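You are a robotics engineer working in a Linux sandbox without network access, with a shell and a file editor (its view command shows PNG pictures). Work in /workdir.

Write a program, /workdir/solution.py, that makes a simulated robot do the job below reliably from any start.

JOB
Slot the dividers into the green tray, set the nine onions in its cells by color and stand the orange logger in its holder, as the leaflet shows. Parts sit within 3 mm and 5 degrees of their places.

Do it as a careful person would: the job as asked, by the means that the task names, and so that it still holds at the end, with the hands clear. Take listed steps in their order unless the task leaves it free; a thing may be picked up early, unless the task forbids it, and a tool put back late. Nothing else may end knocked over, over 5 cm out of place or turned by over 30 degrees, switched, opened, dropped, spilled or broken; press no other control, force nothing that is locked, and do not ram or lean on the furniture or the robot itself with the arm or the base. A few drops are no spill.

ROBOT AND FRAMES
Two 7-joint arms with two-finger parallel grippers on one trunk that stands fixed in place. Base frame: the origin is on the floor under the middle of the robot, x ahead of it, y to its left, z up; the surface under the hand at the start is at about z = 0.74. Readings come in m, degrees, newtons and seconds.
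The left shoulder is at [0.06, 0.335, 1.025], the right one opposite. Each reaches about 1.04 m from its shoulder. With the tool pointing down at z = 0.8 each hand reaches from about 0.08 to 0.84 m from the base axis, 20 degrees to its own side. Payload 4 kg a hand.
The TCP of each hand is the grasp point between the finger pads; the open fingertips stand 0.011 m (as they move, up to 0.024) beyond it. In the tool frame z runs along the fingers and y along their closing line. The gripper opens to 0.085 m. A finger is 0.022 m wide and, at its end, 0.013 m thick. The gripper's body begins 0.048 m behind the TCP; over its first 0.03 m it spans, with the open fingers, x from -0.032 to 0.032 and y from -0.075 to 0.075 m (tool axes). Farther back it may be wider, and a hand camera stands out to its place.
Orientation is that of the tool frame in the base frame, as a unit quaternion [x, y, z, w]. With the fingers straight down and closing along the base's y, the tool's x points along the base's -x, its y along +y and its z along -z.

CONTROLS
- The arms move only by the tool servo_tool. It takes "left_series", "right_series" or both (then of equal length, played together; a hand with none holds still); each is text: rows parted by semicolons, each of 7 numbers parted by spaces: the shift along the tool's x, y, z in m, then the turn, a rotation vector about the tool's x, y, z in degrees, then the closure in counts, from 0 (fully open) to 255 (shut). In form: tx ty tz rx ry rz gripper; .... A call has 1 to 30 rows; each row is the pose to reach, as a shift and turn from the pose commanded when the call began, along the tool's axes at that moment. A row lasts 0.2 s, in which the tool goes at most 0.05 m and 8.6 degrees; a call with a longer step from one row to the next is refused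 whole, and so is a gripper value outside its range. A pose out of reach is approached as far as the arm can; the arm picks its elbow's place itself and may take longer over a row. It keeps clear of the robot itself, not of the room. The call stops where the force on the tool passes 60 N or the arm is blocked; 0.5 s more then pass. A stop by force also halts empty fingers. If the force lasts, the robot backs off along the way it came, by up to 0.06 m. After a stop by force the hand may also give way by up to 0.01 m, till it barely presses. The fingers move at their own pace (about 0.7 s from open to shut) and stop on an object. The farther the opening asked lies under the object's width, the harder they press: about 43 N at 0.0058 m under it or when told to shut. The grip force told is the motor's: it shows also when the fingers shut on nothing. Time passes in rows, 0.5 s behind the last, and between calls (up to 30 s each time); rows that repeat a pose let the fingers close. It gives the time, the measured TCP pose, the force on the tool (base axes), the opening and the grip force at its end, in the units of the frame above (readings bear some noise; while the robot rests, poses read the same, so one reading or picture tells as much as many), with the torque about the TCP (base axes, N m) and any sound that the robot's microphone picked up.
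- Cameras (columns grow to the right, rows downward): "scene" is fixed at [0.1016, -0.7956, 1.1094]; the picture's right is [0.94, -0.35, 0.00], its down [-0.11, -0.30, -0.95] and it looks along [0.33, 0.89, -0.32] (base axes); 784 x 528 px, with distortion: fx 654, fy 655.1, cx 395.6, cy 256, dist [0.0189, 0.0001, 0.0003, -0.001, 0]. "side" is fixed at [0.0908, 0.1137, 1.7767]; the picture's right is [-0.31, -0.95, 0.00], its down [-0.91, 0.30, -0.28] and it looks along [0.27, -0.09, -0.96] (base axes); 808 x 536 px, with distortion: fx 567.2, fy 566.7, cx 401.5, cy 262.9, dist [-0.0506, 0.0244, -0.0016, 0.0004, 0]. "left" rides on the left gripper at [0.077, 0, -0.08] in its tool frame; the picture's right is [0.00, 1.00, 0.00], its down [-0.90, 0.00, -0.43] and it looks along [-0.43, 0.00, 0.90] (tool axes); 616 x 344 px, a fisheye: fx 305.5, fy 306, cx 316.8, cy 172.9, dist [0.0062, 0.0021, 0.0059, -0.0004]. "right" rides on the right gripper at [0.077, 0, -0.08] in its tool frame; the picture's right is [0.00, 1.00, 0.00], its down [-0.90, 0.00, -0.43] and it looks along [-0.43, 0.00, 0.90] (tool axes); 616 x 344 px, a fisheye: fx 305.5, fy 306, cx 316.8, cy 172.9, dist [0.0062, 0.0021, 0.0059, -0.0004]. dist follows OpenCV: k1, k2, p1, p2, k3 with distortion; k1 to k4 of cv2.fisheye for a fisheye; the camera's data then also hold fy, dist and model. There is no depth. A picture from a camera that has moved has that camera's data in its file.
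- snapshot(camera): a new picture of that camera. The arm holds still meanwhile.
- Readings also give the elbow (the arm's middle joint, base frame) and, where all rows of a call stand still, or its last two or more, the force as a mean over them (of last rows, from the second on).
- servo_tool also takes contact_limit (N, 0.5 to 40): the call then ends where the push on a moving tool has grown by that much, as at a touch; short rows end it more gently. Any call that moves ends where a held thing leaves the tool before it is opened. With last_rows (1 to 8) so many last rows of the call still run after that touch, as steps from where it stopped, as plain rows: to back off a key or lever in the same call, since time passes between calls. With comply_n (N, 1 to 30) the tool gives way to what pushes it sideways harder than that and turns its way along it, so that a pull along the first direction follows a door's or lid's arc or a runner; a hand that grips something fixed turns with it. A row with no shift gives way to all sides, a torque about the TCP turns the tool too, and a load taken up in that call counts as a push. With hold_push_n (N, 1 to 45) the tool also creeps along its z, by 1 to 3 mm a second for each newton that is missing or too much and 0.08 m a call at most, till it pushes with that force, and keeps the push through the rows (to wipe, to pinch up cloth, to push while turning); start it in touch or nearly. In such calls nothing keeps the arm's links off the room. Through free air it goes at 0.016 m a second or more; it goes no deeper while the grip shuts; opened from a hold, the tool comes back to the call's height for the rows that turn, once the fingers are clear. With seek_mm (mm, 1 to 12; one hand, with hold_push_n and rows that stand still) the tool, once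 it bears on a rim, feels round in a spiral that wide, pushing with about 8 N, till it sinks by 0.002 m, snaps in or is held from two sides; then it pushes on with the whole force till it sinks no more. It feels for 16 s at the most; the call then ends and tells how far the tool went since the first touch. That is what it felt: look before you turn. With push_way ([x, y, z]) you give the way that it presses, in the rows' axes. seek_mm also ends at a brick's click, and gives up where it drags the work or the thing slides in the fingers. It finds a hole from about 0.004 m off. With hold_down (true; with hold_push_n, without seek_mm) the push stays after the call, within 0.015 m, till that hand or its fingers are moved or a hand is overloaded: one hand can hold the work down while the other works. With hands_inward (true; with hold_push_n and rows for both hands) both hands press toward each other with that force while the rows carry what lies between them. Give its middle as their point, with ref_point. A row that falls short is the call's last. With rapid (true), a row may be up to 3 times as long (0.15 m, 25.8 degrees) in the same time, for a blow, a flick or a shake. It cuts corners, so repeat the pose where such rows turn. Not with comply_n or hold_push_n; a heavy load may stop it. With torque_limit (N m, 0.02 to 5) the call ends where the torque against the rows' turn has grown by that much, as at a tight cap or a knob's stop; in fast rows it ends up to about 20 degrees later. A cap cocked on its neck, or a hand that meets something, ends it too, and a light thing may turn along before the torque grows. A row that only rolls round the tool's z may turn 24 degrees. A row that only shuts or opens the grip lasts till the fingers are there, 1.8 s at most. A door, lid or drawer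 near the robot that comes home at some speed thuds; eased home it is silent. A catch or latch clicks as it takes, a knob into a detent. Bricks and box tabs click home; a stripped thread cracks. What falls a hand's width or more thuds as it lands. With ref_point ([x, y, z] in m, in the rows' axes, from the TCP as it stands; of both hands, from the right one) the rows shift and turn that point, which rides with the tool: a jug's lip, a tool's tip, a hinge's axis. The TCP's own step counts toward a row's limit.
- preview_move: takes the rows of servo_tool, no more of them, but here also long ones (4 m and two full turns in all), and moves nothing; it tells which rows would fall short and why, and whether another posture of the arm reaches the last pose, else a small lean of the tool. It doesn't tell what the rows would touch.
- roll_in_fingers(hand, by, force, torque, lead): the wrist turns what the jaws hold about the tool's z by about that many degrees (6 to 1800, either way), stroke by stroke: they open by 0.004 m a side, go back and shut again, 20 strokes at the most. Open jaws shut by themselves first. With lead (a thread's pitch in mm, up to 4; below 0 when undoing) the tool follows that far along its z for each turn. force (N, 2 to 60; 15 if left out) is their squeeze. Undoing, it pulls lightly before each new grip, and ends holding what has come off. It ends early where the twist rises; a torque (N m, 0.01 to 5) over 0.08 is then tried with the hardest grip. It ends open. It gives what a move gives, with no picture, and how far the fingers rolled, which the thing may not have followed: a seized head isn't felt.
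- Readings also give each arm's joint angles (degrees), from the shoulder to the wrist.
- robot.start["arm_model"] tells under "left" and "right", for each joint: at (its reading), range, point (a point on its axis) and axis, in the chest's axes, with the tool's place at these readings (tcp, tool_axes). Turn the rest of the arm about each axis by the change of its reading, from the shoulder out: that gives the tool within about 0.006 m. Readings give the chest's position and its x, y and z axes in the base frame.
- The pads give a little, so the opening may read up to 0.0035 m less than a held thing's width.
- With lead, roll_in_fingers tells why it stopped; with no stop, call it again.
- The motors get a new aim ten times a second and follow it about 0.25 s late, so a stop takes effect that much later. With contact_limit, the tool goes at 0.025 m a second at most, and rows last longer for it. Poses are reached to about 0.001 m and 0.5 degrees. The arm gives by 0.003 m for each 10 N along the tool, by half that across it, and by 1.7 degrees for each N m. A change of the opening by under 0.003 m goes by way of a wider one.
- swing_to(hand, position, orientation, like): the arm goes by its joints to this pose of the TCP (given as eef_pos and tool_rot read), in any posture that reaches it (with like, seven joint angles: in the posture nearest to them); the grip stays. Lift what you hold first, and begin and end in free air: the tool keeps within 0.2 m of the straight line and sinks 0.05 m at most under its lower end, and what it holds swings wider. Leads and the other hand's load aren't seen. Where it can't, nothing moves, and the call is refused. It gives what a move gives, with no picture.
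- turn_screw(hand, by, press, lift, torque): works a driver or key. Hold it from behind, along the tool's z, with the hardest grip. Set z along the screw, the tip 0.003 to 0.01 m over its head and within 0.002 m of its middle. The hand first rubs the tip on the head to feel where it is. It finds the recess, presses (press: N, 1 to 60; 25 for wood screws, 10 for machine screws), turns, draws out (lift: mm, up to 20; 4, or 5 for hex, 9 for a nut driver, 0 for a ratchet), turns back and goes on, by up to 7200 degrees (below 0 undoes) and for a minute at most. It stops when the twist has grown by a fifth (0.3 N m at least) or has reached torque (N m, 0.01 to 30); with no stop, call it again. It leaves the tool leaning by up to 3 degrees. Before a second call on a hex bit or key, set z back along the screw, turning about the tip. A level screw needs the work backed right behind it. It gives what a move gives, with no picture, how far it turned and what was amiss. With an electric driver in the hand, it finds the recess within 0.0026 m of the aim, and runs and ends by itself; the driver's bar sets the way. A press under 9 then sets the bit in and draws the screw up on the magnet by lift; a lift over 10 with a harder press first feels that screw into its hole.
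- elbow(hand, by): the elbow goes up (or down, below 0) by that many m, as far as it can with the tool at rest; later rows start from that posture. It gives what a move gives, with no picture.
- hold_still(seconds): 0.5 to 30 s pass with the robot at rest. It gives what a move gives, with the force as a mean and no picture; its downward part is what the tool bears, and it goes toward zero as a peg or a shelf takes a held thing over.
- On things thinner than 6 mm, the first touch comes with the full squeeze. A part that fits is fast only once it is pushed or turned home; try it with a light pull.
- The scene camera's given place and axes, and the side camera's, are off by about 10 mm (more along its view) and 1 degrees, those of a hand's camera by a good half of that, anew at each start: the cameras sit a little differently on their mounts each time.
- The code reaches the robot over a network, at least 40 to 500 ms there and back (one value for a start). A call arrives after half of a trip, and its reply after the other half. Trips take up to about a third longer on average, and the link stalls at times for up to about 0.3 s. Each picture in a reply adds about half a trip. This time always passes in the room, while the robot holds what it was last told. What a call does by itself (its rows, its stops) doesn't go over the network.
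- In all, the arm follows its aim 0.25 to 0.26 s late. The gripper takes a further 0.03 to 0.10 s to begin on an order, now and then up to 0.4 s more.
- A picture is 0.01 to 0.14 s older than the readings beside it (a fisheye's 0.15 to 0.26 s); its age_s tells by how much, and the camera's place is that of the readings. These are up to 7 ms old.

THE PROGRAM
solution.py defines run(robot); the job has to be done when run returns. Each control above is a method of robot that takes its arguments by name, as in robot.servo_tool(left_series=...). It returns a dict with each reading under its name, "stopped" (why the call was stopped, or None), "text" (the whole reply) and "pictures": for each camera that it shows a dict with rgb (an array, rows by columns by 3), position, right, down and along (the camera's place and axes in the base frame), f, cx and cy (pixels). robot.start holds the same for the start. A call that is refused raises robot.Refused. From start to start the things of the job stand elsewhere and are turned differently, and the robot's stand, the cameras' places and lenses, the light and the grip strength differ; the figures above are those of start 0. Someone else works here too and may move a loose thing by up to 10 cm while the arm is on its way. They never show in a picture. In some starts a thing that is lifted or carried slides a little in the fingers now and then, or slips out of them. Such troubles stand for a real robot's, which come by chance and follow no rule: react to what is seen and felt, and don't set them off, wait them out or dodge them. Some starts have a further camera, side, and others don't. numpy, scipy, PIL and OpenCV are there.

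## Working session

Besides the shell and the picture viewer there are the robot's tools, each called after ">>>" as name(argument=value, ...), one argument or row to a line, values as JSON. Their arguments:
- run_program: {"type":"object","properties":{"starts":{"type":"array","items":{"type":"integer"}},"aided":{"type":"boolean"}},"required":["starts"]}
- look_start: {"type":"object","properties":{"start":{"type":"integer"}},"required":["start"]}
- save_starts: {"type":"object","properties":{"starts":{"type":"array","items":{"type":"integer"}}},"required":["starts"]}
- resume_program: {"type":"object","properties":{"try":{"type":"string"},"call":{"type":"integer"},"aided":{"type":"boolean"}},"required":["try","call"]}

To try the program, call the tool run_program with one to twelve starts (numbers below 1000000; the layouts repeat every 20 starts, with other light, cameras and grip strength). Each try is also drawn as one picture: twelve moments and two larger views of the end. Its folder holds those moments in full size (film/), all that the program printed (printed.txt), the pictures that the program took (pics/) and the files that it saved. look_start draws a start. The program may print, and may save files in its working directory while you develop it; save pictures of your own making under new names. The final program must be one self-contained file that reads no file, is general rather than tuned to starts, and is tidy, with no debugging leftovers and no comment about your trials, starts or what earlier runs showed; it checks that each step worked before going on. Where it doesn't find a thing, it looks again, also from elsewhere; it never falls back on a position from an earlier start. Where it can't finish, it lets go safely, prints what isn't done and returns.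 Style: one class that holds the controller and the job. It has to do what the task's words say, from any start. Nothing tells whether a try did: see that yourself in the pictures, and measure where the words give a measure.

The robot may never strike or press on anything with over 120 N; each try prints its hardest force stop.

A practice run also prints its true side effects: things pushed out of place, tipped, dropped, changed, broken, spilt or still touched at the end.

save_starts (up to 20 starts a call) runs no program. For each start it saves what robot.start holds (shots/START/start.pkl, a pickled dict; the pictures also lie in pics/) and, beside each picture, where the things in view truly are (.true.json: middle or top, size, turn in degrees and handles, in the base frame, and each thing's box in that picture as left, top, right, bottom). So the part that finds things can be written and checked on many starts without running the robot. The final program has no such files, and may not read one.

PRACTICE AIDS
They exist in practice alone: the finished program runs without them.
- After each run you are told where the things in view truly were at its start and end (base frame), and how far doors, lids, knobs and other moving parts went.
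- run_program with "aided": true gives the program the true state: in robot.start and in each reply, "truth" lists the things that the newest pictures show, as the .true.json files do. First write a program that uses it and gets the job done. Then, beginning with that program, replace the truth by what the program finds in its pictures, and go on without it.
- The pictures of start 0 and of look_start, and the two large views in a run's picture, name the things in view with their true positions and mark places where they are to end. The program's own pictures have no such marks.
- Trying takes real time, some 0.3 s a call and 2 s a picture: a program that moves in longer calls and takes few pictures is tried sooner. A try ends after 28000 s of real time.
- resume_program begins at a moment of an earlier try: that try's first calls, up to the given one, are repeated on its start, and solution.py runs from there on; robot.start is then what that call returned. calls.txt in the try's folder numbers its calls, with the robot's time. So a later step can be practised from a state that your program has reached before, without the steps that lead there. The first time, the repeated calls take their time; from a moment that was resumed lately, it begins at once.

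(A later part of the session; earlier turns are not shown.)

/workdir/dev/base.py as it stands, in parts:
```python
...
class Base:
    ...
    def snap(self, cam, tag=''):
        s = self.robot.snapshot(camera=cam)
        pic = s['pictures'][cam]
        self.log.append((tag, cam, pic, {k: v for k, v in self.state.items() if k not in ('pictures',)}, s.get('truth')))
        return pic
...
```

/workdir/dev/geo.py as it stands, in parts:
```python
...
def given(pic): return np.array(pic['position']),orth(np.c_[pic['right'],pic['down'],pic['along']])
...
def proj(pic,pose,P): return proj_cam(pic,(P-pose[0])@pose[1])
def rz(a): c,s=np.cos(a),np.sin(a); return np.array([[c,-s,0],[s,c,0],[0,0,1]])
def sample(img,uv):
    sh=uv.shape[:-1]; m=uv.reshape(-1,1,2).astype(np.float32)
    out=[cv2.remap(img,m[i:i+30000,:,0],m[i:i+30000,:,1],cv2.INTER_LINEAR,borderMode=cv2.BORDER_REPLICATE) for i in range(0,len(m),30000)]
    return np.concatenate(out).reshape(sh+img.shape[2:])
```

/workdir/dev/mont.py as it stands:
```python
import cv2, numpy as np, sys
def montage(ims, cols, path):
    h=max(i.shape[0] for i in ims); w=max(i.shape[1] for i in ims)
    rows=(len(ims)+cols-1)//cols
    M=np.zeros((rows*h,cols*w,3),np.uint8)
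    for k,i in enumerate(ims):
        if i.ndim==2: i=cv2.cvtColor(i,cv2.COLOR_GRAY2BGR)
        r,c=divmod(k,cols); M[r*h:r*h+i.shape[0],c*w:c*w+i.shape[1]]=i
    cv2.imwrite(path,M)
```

View /workdir/view/a.png

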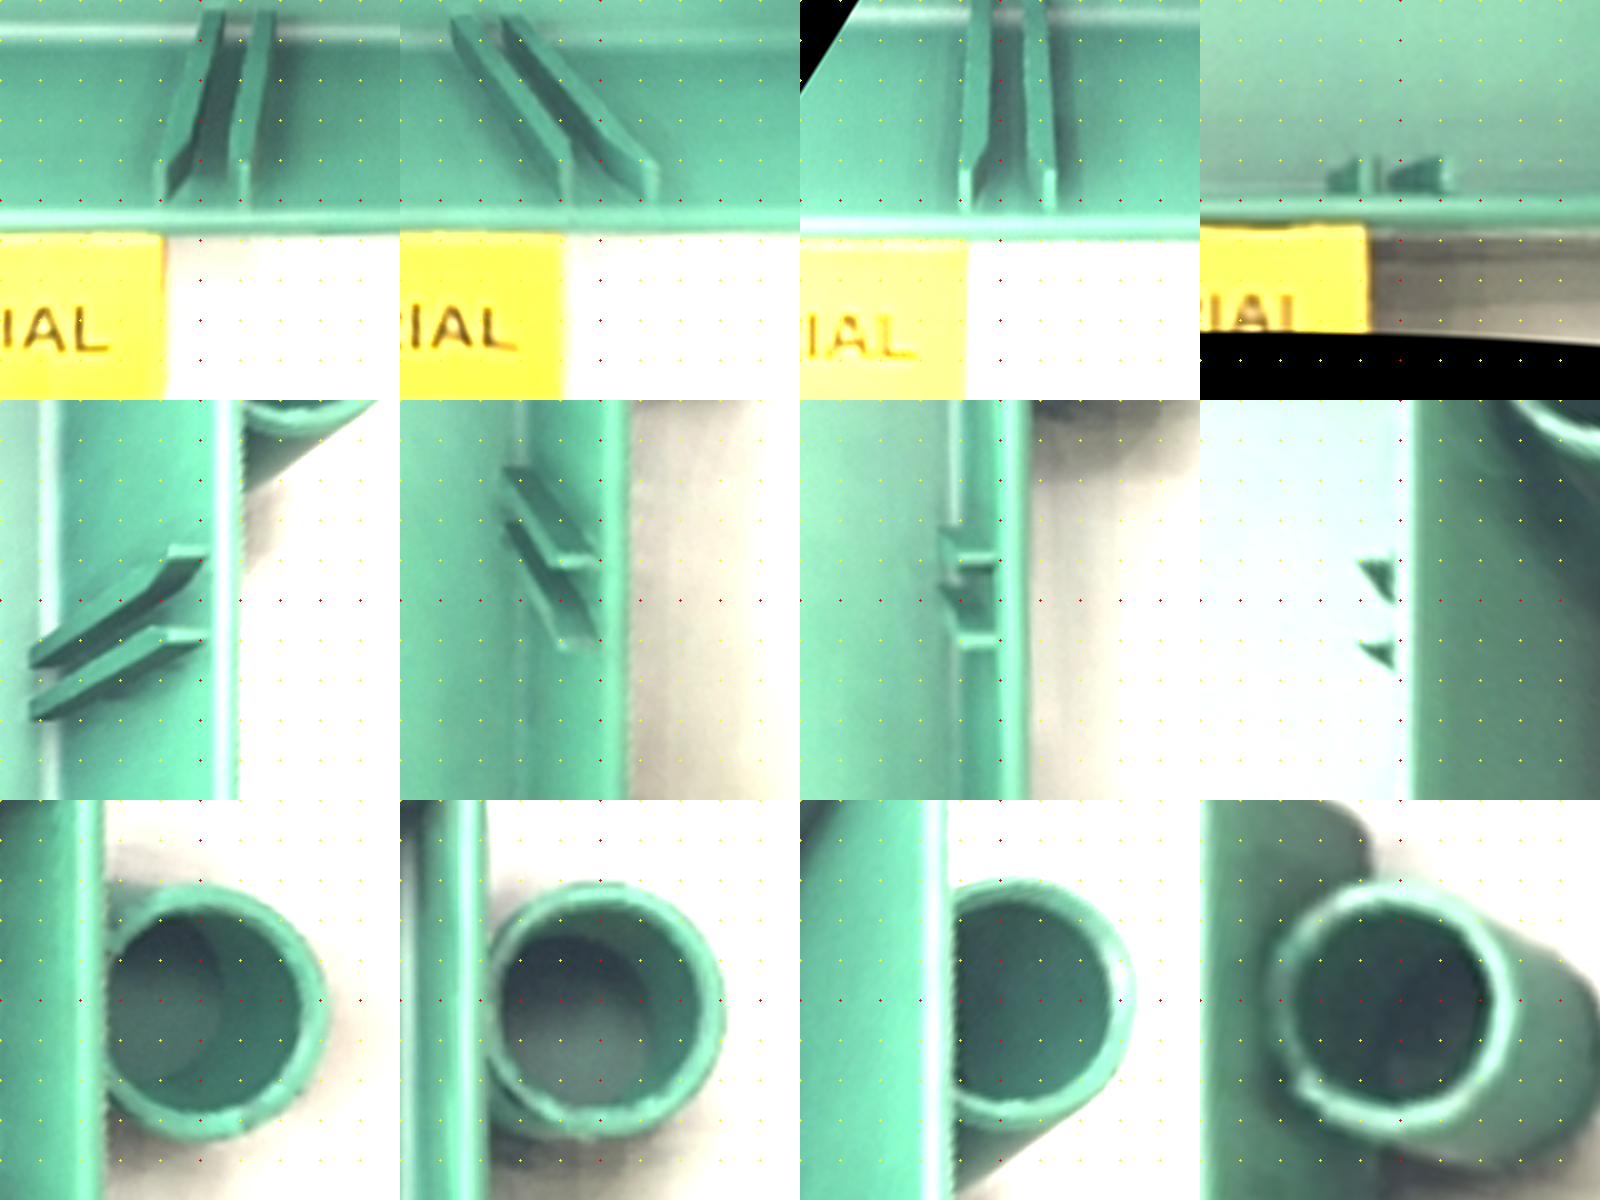

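```bash
cd /workdir/dev; cat > m2.py <<'E'
from geo import *
import pickle
from mont import montage
L3=[l for l in pickle.load(open('../runs/003_start0/log.pkl','rb'))]
montage([l[2]['rgb'][...,::-1] for l in L3[12:20]],3,'../view/a.png')
im=L3[11][2]['rgb'][90:290,100:540,::-1]
cv2.imwrite('../view/b.png',cv2.resize(im,None,fx=4,fy=4,interpolation=cv2.INTER_CUBIC))
E
python3 m2.py
```

```text
(no output)
```

View /workdir/view/a.png

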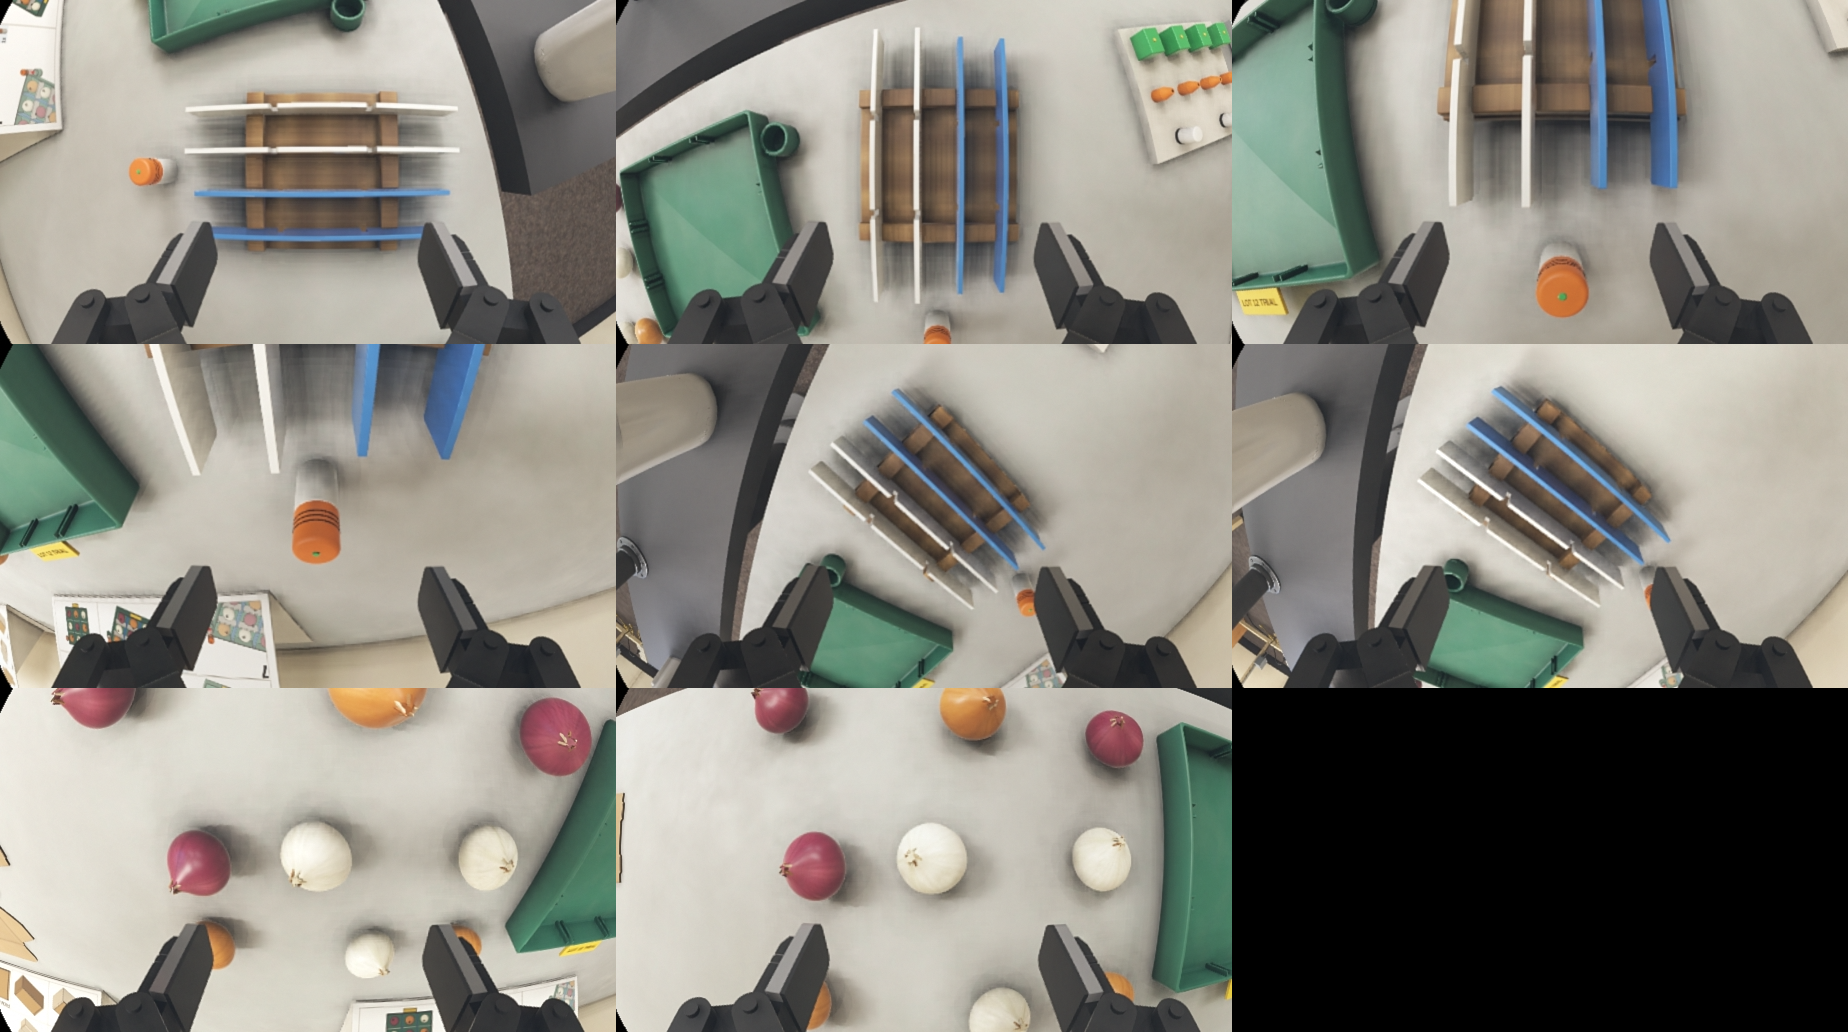

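View /workdir/view/b.png

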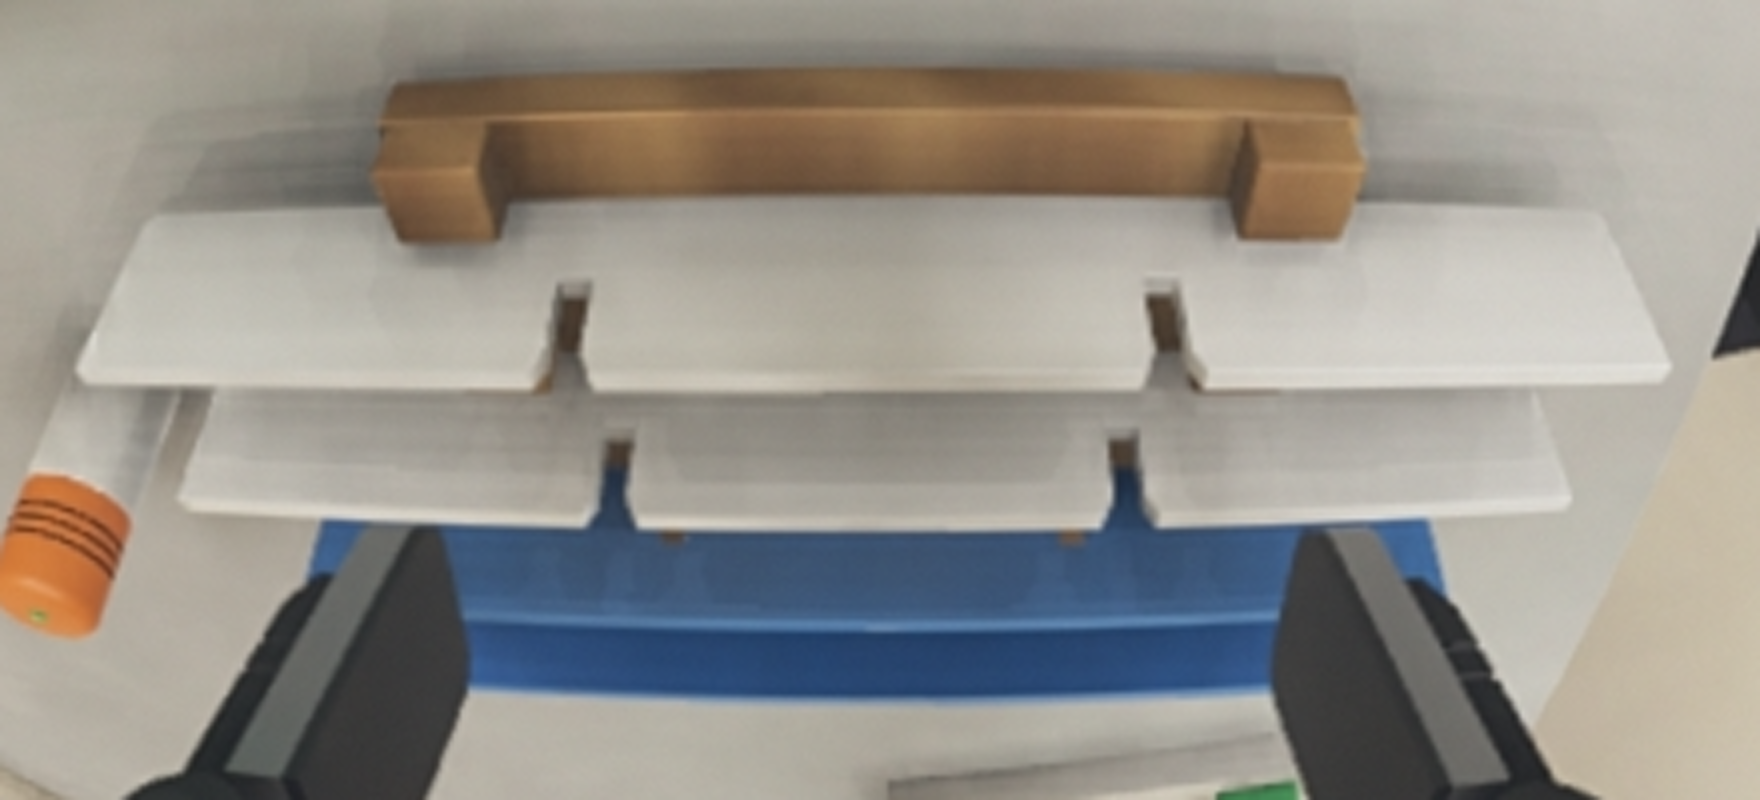

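```bash
cd /workdir/dev; python3 fit3.py | cut -c1-150; cat > m3.py <<'E'
from geo import *
import pickle
for n in range(20):
    s=pickle.load(open(f'../shots/{n}/start.pkl','rb'))
    print(n,s['left_eef_pos'],s['right_eef_pos'],np.round(s['left_joint angles']).astype(int),np.round(s['right_joint angles']).astype(int),np.round(s['chest position'],3), np.sign([s['arm_model'][h]['axis'][6][2] for h in ('left','right')]))
for r in ['004_start0','005_start23']:
  for l in pickle.load(open(f'../runs/{r}/log.pkl','rb')):
    h=l[1]; st=l[3]; R=Rot.from_quat(st[h+'_tool_rot']).as_matrix(); p=np.array(st[h+'_eef_pos']); w=p-0.31*R[:,2]-[0.06,0.335*(1 if h=='left' else -1),1.025]
    yaw=np.degrees(np.arctan2(-R[0,1],R[1,1])); az=np.degrees(np.arctan2(w[1],w[0])); s=-1 if h=='left' else 1; J=np.array(st[h+'_joint angles'])
    print(h[0],'r %.2f h %.2f az %4.0f yaw %4.0f'%(np.hypot(*w[:2]),w[2],az,yaw),J.round().astype(int),'k %.0f'%((J[6]-s*(yaw-az))%360))
pic=l[2]; print({k:v for k,v in pic.items() if k!='rgb'})
E
python3 m3.py
```

```text
given chroma [0.3856 0.0917] 88.27 [0.7767 0.1217 0.1127] [ 1.3092  1.9914 -3.8505] [-0.5449 -0.6185 -0.2282] [0.1493 0.001 ] rms 0.252 [0.22, 0.16, 0
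eef chroma [0.3865 0.0916] 88.23 [0.7762 0.1218 0.1128] [ 1.3184  1.8935 -3.5971] [-0.5272 -0.6197 -0.136 ] [0.017 0.001] rms 0.308 [0.56, 0.19, 0.15,
mix chroma [0.3865 0.0916] 88.21 [0.7767 0.1217 0.1127] [ 1.3359  2.0089 -4.1062] [-0.5695 -0.6115 -0.1904] [0.1204 0.001 ] rms 0.269 [0.13, 0.13, 0.2
0 [0.5232, 0.1472, 1.035] [0.4908, -0.2333, 1.0314] [  2  30 -34  73  17  82 145] [-26  32 -64  84  29  81 141] [-0.     0.     1.025] [-1.  1.]
1 [0.4454, 0.1141, 1.0553] [0.4922, -0.2309, 0.9919] [  5  22 -37  82  13  80 139] [-24  33 -59  89  29  74 141] [-0.     0.     1.025] [-1.  1.]
2 [0.4541, 0.0729, 1.0585] [0.4663, -0.2788, 1.0593] [ 21  24 -18  76   7  82 141] [-38  30 -73  86  28  85 145] [-0.    -0.     1.025] [-1.  1.]
3 [0.4869, 0.2414, 0.9997] [0.4302, -0.1623, 1.0836] [ -9  23 -30  90  12  70 157] [ -8  18 -44  84  13  84 143] [-0.    -0.     1.025] [-1.  1.]
4 [0.4364, 0.1447, 1.0522] [0.5175, -0.1655, 0.9904] [  0  19 -36  86  11  78 143] [ -7  34 -45  81  24  75 141] [-0.     0.     1.025] [-1.  1.]
5 [0.4537, 0.3, 1.0397] [0.4362, -0.1461, 1.0466] [-45  30 -77  92  30  82 145] [ -2  20 -39  87  12  78 142] [-0.     0.     1.025] [-1.  1.]
6 [0.4569, 0.2939, 1.0398] [0.5339, -0.1035, 0.996] [-42  28 -72  91  27  80 148] [ 10  35 -29  72  16  77 142] [ 0.    -0.     1.025] [-1.  1.]
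7 [0.4241, 0.1775, 1.0872] [0.5051, -0.2005, 1.0442] [ -1  14 -31  85   7  83 150] [-13  29 -48  79  21  82 145] [ 0.    -0.     1.025] [-1.  1.]
8 [0.4462, 0.1116, 1.0532] [0.4913, -0.233, 1.0536] [  9  22 -31  82  11  80 141] [-26  32 -67  81  30  86 141] [0.    0.    1.025] [-1.  1.]
9 [0.5271, 0.1322, 1.0238] [0.4186, -0.1906, 1.0779] [  0  34 -42  72  22  82 140] [-17  16 -50  88  12  82 146] [0.    0.    1.025] [-1.  1.]
10 [0.4857, 0.2435, 1.0442] [0.4366, -0.1443, 1.0777] [ -6  20 -24  85   8  77 161] [ -2  19 -40  82  12  83 142] [-0.     0.     1.025] [-1.  1.]
11 [0.4957, 0.2225, 0.9955] [0.5019, -0.2087, 1.0498] [-20  31 -54  88  26  74 143] [-14  28 -48  79  21  82 147] [0.    0.    1.025] [-1.  1.]
12 [0.5143, 0.1755, 0.9791] [0.4869, -0.311, 1.0272] [ -7  33 -43  84  22  72 142] [-41  35 -73  88  33  82 146] [-0.    -0.     1.025] [-1.  1.]
13 [0.5045, 0.2027, 0.9906] [0.5083, -0.192, 0.9961] [-17  34 -55  86  28  75 139] [-12  32 -47  84  23  75 143] [-0.     0.     1.025] [-1.  1.]
14 [0.4261, 0.1732, 1.0829] [0.4876, -0.2391, 0.9958] [-13  18 -50  85  14  83 143] [-20  28 -49  90  22  72 148] [ 0.    -0.     1.025] [-1.  1.]
15 [0.4894, 0.2364, 1.0051] [0.4954, -0.2235, 1.0396] [-22  29 -53  88  24  74 146] [-24  33 -66  82  30  84 139] [ 0.    -0.     1.025] [-1.  1.]
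16 [0.4843, 0.2467, 0.9898] [0.4971, -0.2183, 0.991] [-17  25 -40  92  17  69 153] [-17  30 -50  88  24  73 144] [ 0.    -0.     1.025] [-1.  1.]
17 [0.5292, 0.1234, 0.9826] [0.4922, -0.2311, 1.0122] [  5  34 -33  76  18  74 142] [-25  33 -62  87  29  78 140] [ 0.    -0.     1.025] [-1.  1.]
18 [0.5299, 0.1204, 0.9916] [0.4428, -0.3149, 1.0567] [  7  34 -30  75  17  76 143] [-50  36 -90  91  36  89 139] [-0.    -0.     1.025] [-1.  1.]
19 [0.4495, 0.0962, 1.0325] [0.4931, -0.3869, 0.9886] [ 11  24 -30  82  12  77 138] [  28   26   52   94  -21   71 -151] [0.    0.    1.025] [-1.  1.]
l r 0.34 h 0.21 az  -14 yaw   90 [-10  15 -27 116 -24  46  90] k 194
l r 0.36 h 0.22 az  -36 yaw  135 [ 40  15   6 112  -5  43  14] k 185
l r 0.29 h 0.21 az  -56 yaw  180 [ 93   8  42 126  26  35 -71] k 165
l r 0.46 h 0.19 az  -32 yaw -180 [ 48  29  26  97 -16  62 -17] k 195
l r 0.41 h 0.24 az  -54 yaw -135 [ 88  22  47 103   5  60 -91] k 188
l r 0.49 h 0.20 az  -49 yaw  -90 [  79   38   51   91  -12   75 -117] k 202
l r 0.29 h 0.13 az  -57 yaw -180 [ 88  21  41 133  22  16 -71] k 165
l r 0.44 h 0.18 az  -42 yaw   90 [ 33  28 -12 101  11  56  39] k 171
r r 0.16 h 0.32 az    1 yaw -180 [-51 -24 -28 122 -28  53  34] k 215
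l r 0.23 h 0.32 az  -45 yaw -180 [-28 -18 -52 116  -2  48 -25] k 200
l r 0.21 h 0.23 az  -50 yaw  180 [-44 -26 -65 131   4   9 -33] k 197
l r 0.44 h 0.33 az   27 yaw   90 [105 -37  99  85  12  86  86] k 149
l r 0.32 h 0.20 az   -3 yaw   68 [122 -35  97 122  12  52  81] k 153
l r 0.33 h 0.23 az  -37 yaw  108 [167 -16 124 117  14  50  21] k 167
l r 0.21 h 0.14 az  -32 yaw  144 [173  -8 145 145  19   6  -9] k 167
l r 0.35 h 0.24 az  -29 yaw -176 [170 -15 138 112  17  56 -45] k 168
l r 0.32 h 0.21 az  -57 yaw -140 [ 175  -33   95  121   51   81 -143] k 134
l r 0.32 h 0.22 az   21 yaw  143 [118 -83  48 119  65 110 -29] k 93
l r 0.44 h 0.16 az   18 yaw   53 [118 -77  76 103  57 101  80] k 115
l r 0.29 h 0.16 az  -25 yaw  172 [145 -31 104 130  84  42 -91] k 106
r r 0.59 h 0.20 az   40 yaw  -52 [ 18  53 -51  65  16  68  70] k 163
r r 0.52 h 0.22 az   58 yaw -122 [ 45  36 -20  81  15  56 -11] k 169
r r 0.37 h 0.11 az   57 yaw -122 [ 54  28  -4 119  28   4 -26] k 153
r r 0.58 h 0.20 az   75 yaw  168 [ 88  44  27  69   7  66 -84] k 184
r r 0.36 h 0.16 az   25 yaw   90 [ 54  24  41 118 -21  46 -91] k 204
r r 0.45 h 0.16 az   33 yaw   90 [ 59  33  39 102 -25  54 -99] k 204
{'position': array([ 0.4362, -0.1661,  0.9577]), 'right': array([-1.    ,  0.0014, -0.004 ]), 'down': array([-0.0005,  0.9025,  0.4306]), 'along': array([ 0.0042,  0.4306, -0.9025]), 'f': 305.5, 'cx': 316.8, 'cy': 172.9, 'fy': 306.0, 'dist': array([ 0.0062,  0.0021,  0.0059, -0.0004]), 'model': 'fisheye', 'age_s': 0.227}
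```

```bash
cd /workdir/dev; cat > col.py <<'E'
from geo import *
import pickle,json,collections
import matplotlib; matplotlib.use('Agg'); import matplotlib.pyplot as plt
S=collections.defaultdict(list)
def wb(pic):
    pose=given(pic); X,Y=np.meshgrid(np.arange(.25,.7,.01),np.arange(-.5,.5,.01)); P=np.stack([X,Y,X*0+.74],-1).reshape(-1,3)
    uv=proj(pic,pose,P); ok=(uv[:,0]>20)&(uv[:,0]<596)&(uv[:,1]>3)&(uv[:,1]<215)
    c=sample(pic['rgb'].astype(np.float32),uv[ok]); c=c[(np.ptp(c,axis=1)<0.25*c.max(1))&(c.max(1)>70)]
    return np.median(c,0)
for n in range(20):
    s=pickle.load(open(f'../shots/{n}/start.pkl','rb')); T={}
    for cam in ['left','right']:
        pic=s['pictures'][cam]; w=wb(pic); pose=given(pic)
        if cam=='left': print(n,w,end=' ')
        else: print(w)
        im=pic['rgb'].astype(np.float32)/w
        for t in json.load(open(f'../shots/{n}/pics/000_{cam}.true.json'))['things']:
            c=np.array(t['centre']); R=rz(np.radians(t['yaw'])); P={}
            if 'onion' in t['name']: P[t['name']]=c+np.random.uniform(-.007,.007,(12,3))
            if 'logger' in t['name']: P['logger']=c+[0,0,0.02]+np.random.uniform(-.003,.003,(12,3))
            if 'tray' in t['name']:
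                P['tray']=c+([-0.016,0.0115,0]+np.random.uniform(-.1,.1,(40,3))*[1,1,0])@R.T; P['label']=c+([-0.016,0.0115-.124,0.017]+np.random.uniform(-1,1,(12,3))*[.025,.003,0])@R.T
            if 'rack' in t['name']: P['wood']=c+(np.random.uniform(-.06,.06,(40,3))*[1,1,0])@R.T
            for k,p in P.items():
                uv=proj(pic,pose,p); ok=(uv[:,0]>20)&(uv[:,0]<596)&(uv[:,1]>3)&(uv[:,1]<215)
                if ok.any(): S[k].append(sample(im,uv[ok]))
        S['all'].append(im[:215,20:-20].reshape(-1,3)[::211])
f,ax=plt.subplots(1,2,figsize=(16,8))
for k,v in sorted(S.items()):
    v=np.concatenate(v); l=v.mean(1); a=(v[:,0]-v[:,1])/l; b=(v[:,1]-v[:,2])/l
    ax[0].scatter(a,b,s=3,label=k,c='0.7' if k=='all' else None); ax[1].scatter(b,l,s=3,c='0.7' if k=='all' else None)
ax[0].legend(markerscale=4); ax[0].grid(); ax[1].grid(); plt.tight_layout(); plt.savefig('../view/a.png',dpi=90)
E
python3 col.py
```

```text
Traceback (most recent call last):
  File "/workdir/dev/col.py", line 3, in <module>
    import matplotlib; matplotlib.use('Agg'); import matplotlib.pyplot as plt
    ^^^^^^^^^^^^^^^^^
ModuleNotFoundError: No module named 'matplotlib'
```

View /workdir/view/a.png

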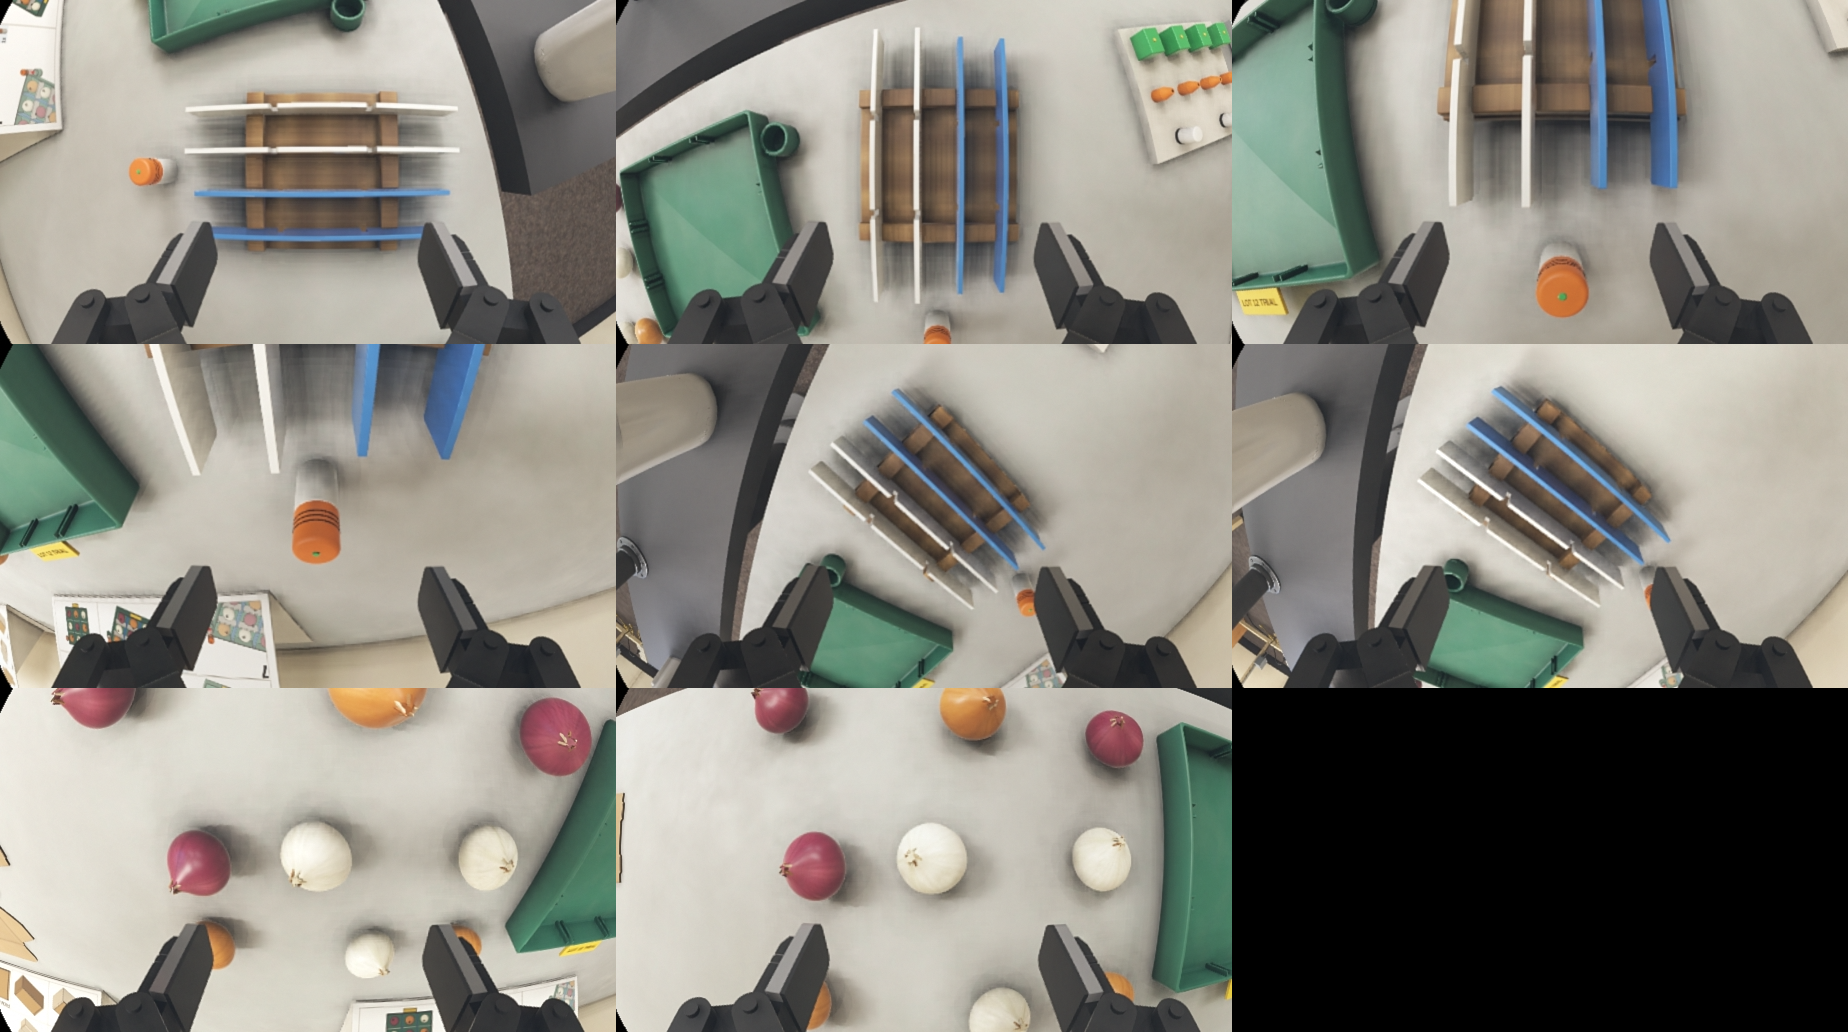

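```bash
cd /workdir/dev; python3 - <<'E'
s=open('col.py').read()
s=s.replace("import matplotlib; matplotlib.use('Agg'); import matplotlib.pyplot as plt\n","")
s=s[:s.index('f,ax=')]+'''
I=np.full((700,900,3),255,np.uint8); cols=[(190,190,190),(0,200,255),(255,0,255),(0,100,255),(0,0,200),(255,200,0),(0,160,0),(0,60,100)]
px=lambda a,b:(int(350+a*350),int(400-b*250))
for g in np.arange(-1,1.6,.2):
    cv2.line(I,px(g,-2),px(g,2),(225,225,225)); cv2.line(I,px(-2,g),px(2,g),(225,225,225)); cv2.putText(I,'%.1f'%g,(px(g,0)[0],690),0,.4,(0,0,0)); cv2.putText(I,'%.1f'%g,(0,px(0,g)[1]),0,.4,(0,0,0))
for i,(k,v) in enumerate(sorted(S.items())):
    v=np.concatenate(v); l=v.mean(1)+1e-3; a=(v[:,0]-v[:,1])/l; b=(v[:,1]-v[:,2])/l
    for p in zip(a,b): cv2.circle(I,px(*p),1,cols[i],-1)
    cv2.putText(I,k,(720,500+20*i),0,.5,cols[i]); print(k,*[np.percentile(q,[5,50,95]).round(2) for q in (a,b,l)])
cv2.imwrite('../view/a.png',I)
'''
open('col.py','w').write(s)
E
python3 col.py
```

```text
0 [191.0586 186.625  175.3677] [211.     207.5938 195.6777]
1 [162.0938 165.7412 162.5234] [169.2812 168.7539 163.3164]
2 [194.0801 189.1406 171.0103] [191.8828 185.5117 166.1875]
3 [162.7188 169.1016 157.75  ] [176.     178.1289 167.3828]
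4 [183.0396 181.5977 167.8135] [204.124  194.4062 175.1641]
5 [183.6221 190.3047 177.9639] [159.8633 161.0498 149.5312]
6 [212.4004 211.9814 193.7783] [198.     197.5312 182.1367]
7 [233.8477 223.7061 205.9688] [216.2344 202.8926 177.7109]
8 [180.3184 178.2871 168.1172] [215.     208.5947 191.4121]
9 [175.4668 168.2822 161.8594] [165.9062 160.2344 151.5957]
10 [193.3555 186.082  168.2607] [189.3438 182.5723 165.4375]
11 [178.375  176.8125 159.1172] [182.7573 184.522  171.9043]
12 [160.1836 157.0312 141.209 ] [168.9961 165.7607 151.9243]
13 [198.1704 197.5239 190.4873] [205.4453 197.2891 187.125 ]
14 [194.0938 195.0938 179.9453] [157.     151.6191 134.5703]
15 [175.5693 173.7188 164.3809] [175.6807 169.9004 157.832 ]
16 [186.3857 182.7744 171.1719] [198.0498 196.2324 189.4028]
17 [151.9819 156.5391 147.9287] [218.646  213.2861 200.    ]
18 [183.9624 180.9375 166.6665] [186.5625 184.877  173.5049]
19 [176.1416 163.8818 144.668 ] [187.8125 183.75   172.0039]
all [-0.48 -0.    0.16] [-0.03  0.    0.2 ] [0.42 0.93 1.14]
label [0.02 0.15 0.22] [0.56 0.72 0.86] [0.62 0.86 1.02]
logger [0.07 0.65 0.74] [0.03 0.38 0.48] [0.63 0.72 0.83]
small brown onion [0.23 0.4  0.5 ] [0.22 0.36 0.43] [0.56 0.79 1.  ]
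small red onion [0.34 0.57 0.68] [-0.19 -0.14 -0.06] [0.42 0.58 0.86]
small white onion [-0.02  0.02  0.05] [-0.03  0.03  0.1 ] [0.87 1.2  1.35]
tray [-0.54 -0.46 -0.34] [0.09 0.15 0.19] [0.41 0.52 0.67]
```

View /workdir/view/a.png

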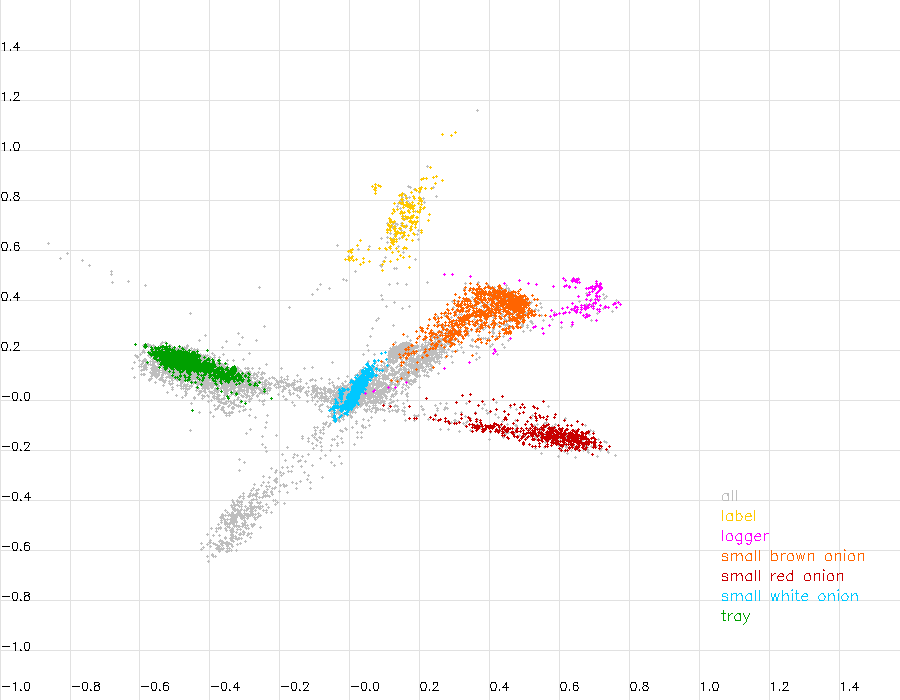

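```bash
cd /workdir/dev; cat > m4.py <<'E'
from geo import *
import pickle,json
from mont import montage
ims=[]
for n in [0,3,4,8]:
    L=pickle.load(open(f'../runs/005_start{20+n}/log.pkl','rb'))
    l=[l for l in L if l[0]=='leaflet'][0]
    t=[t for c in ['scene','left','right'] for t in json.load(open(f'../shots/{n}/pics/000_{c}.true.json'))['things'] if t['name']=='leaflet' and abs(t['centre'][1])<.4][0]
    print(t['centre'],t['size'],t['yaw'])
    U,V=np.meshgrid(np.arange(-.24,.24,.0007),np.arange(.32,-.02,-.0007)); a=np.radians(28)
    P=np.stack([U,-0.096+V*np.sin(a),V*np.cos(a)],-1)@rz(np.radians(t['yaw'])).T+[*t['centre'][:2],.74]
    im=sample(l[2]['rgb'],proj(l[2],given(l[2]),P))[...,::-1].copy()
    for u in np.arange(-.2,.21,.05):
        for v in np.arange(0,.31,.05): cv2.circle(im,(int((u+.24)/.0007),int((.32-v)/.0007)),2,(0,0,255),-1)
    ims.append(im)
montage(ims,2,'../view/a.png')
E
python3 m4.py
```

```text
[0.752, 0.022, 0.873] [0.42, 0.193, 0.265] -93.0
[0.718, 0.141, 0.873] [0.42, 0.193, 0.265] -83.0
[0.729, 0.044, 0.873] [0.42, 0.193, 0.265] -92.0
[0.735, -0.032, 0.873] [0.42, 0.193, 0.265] -96.0
```

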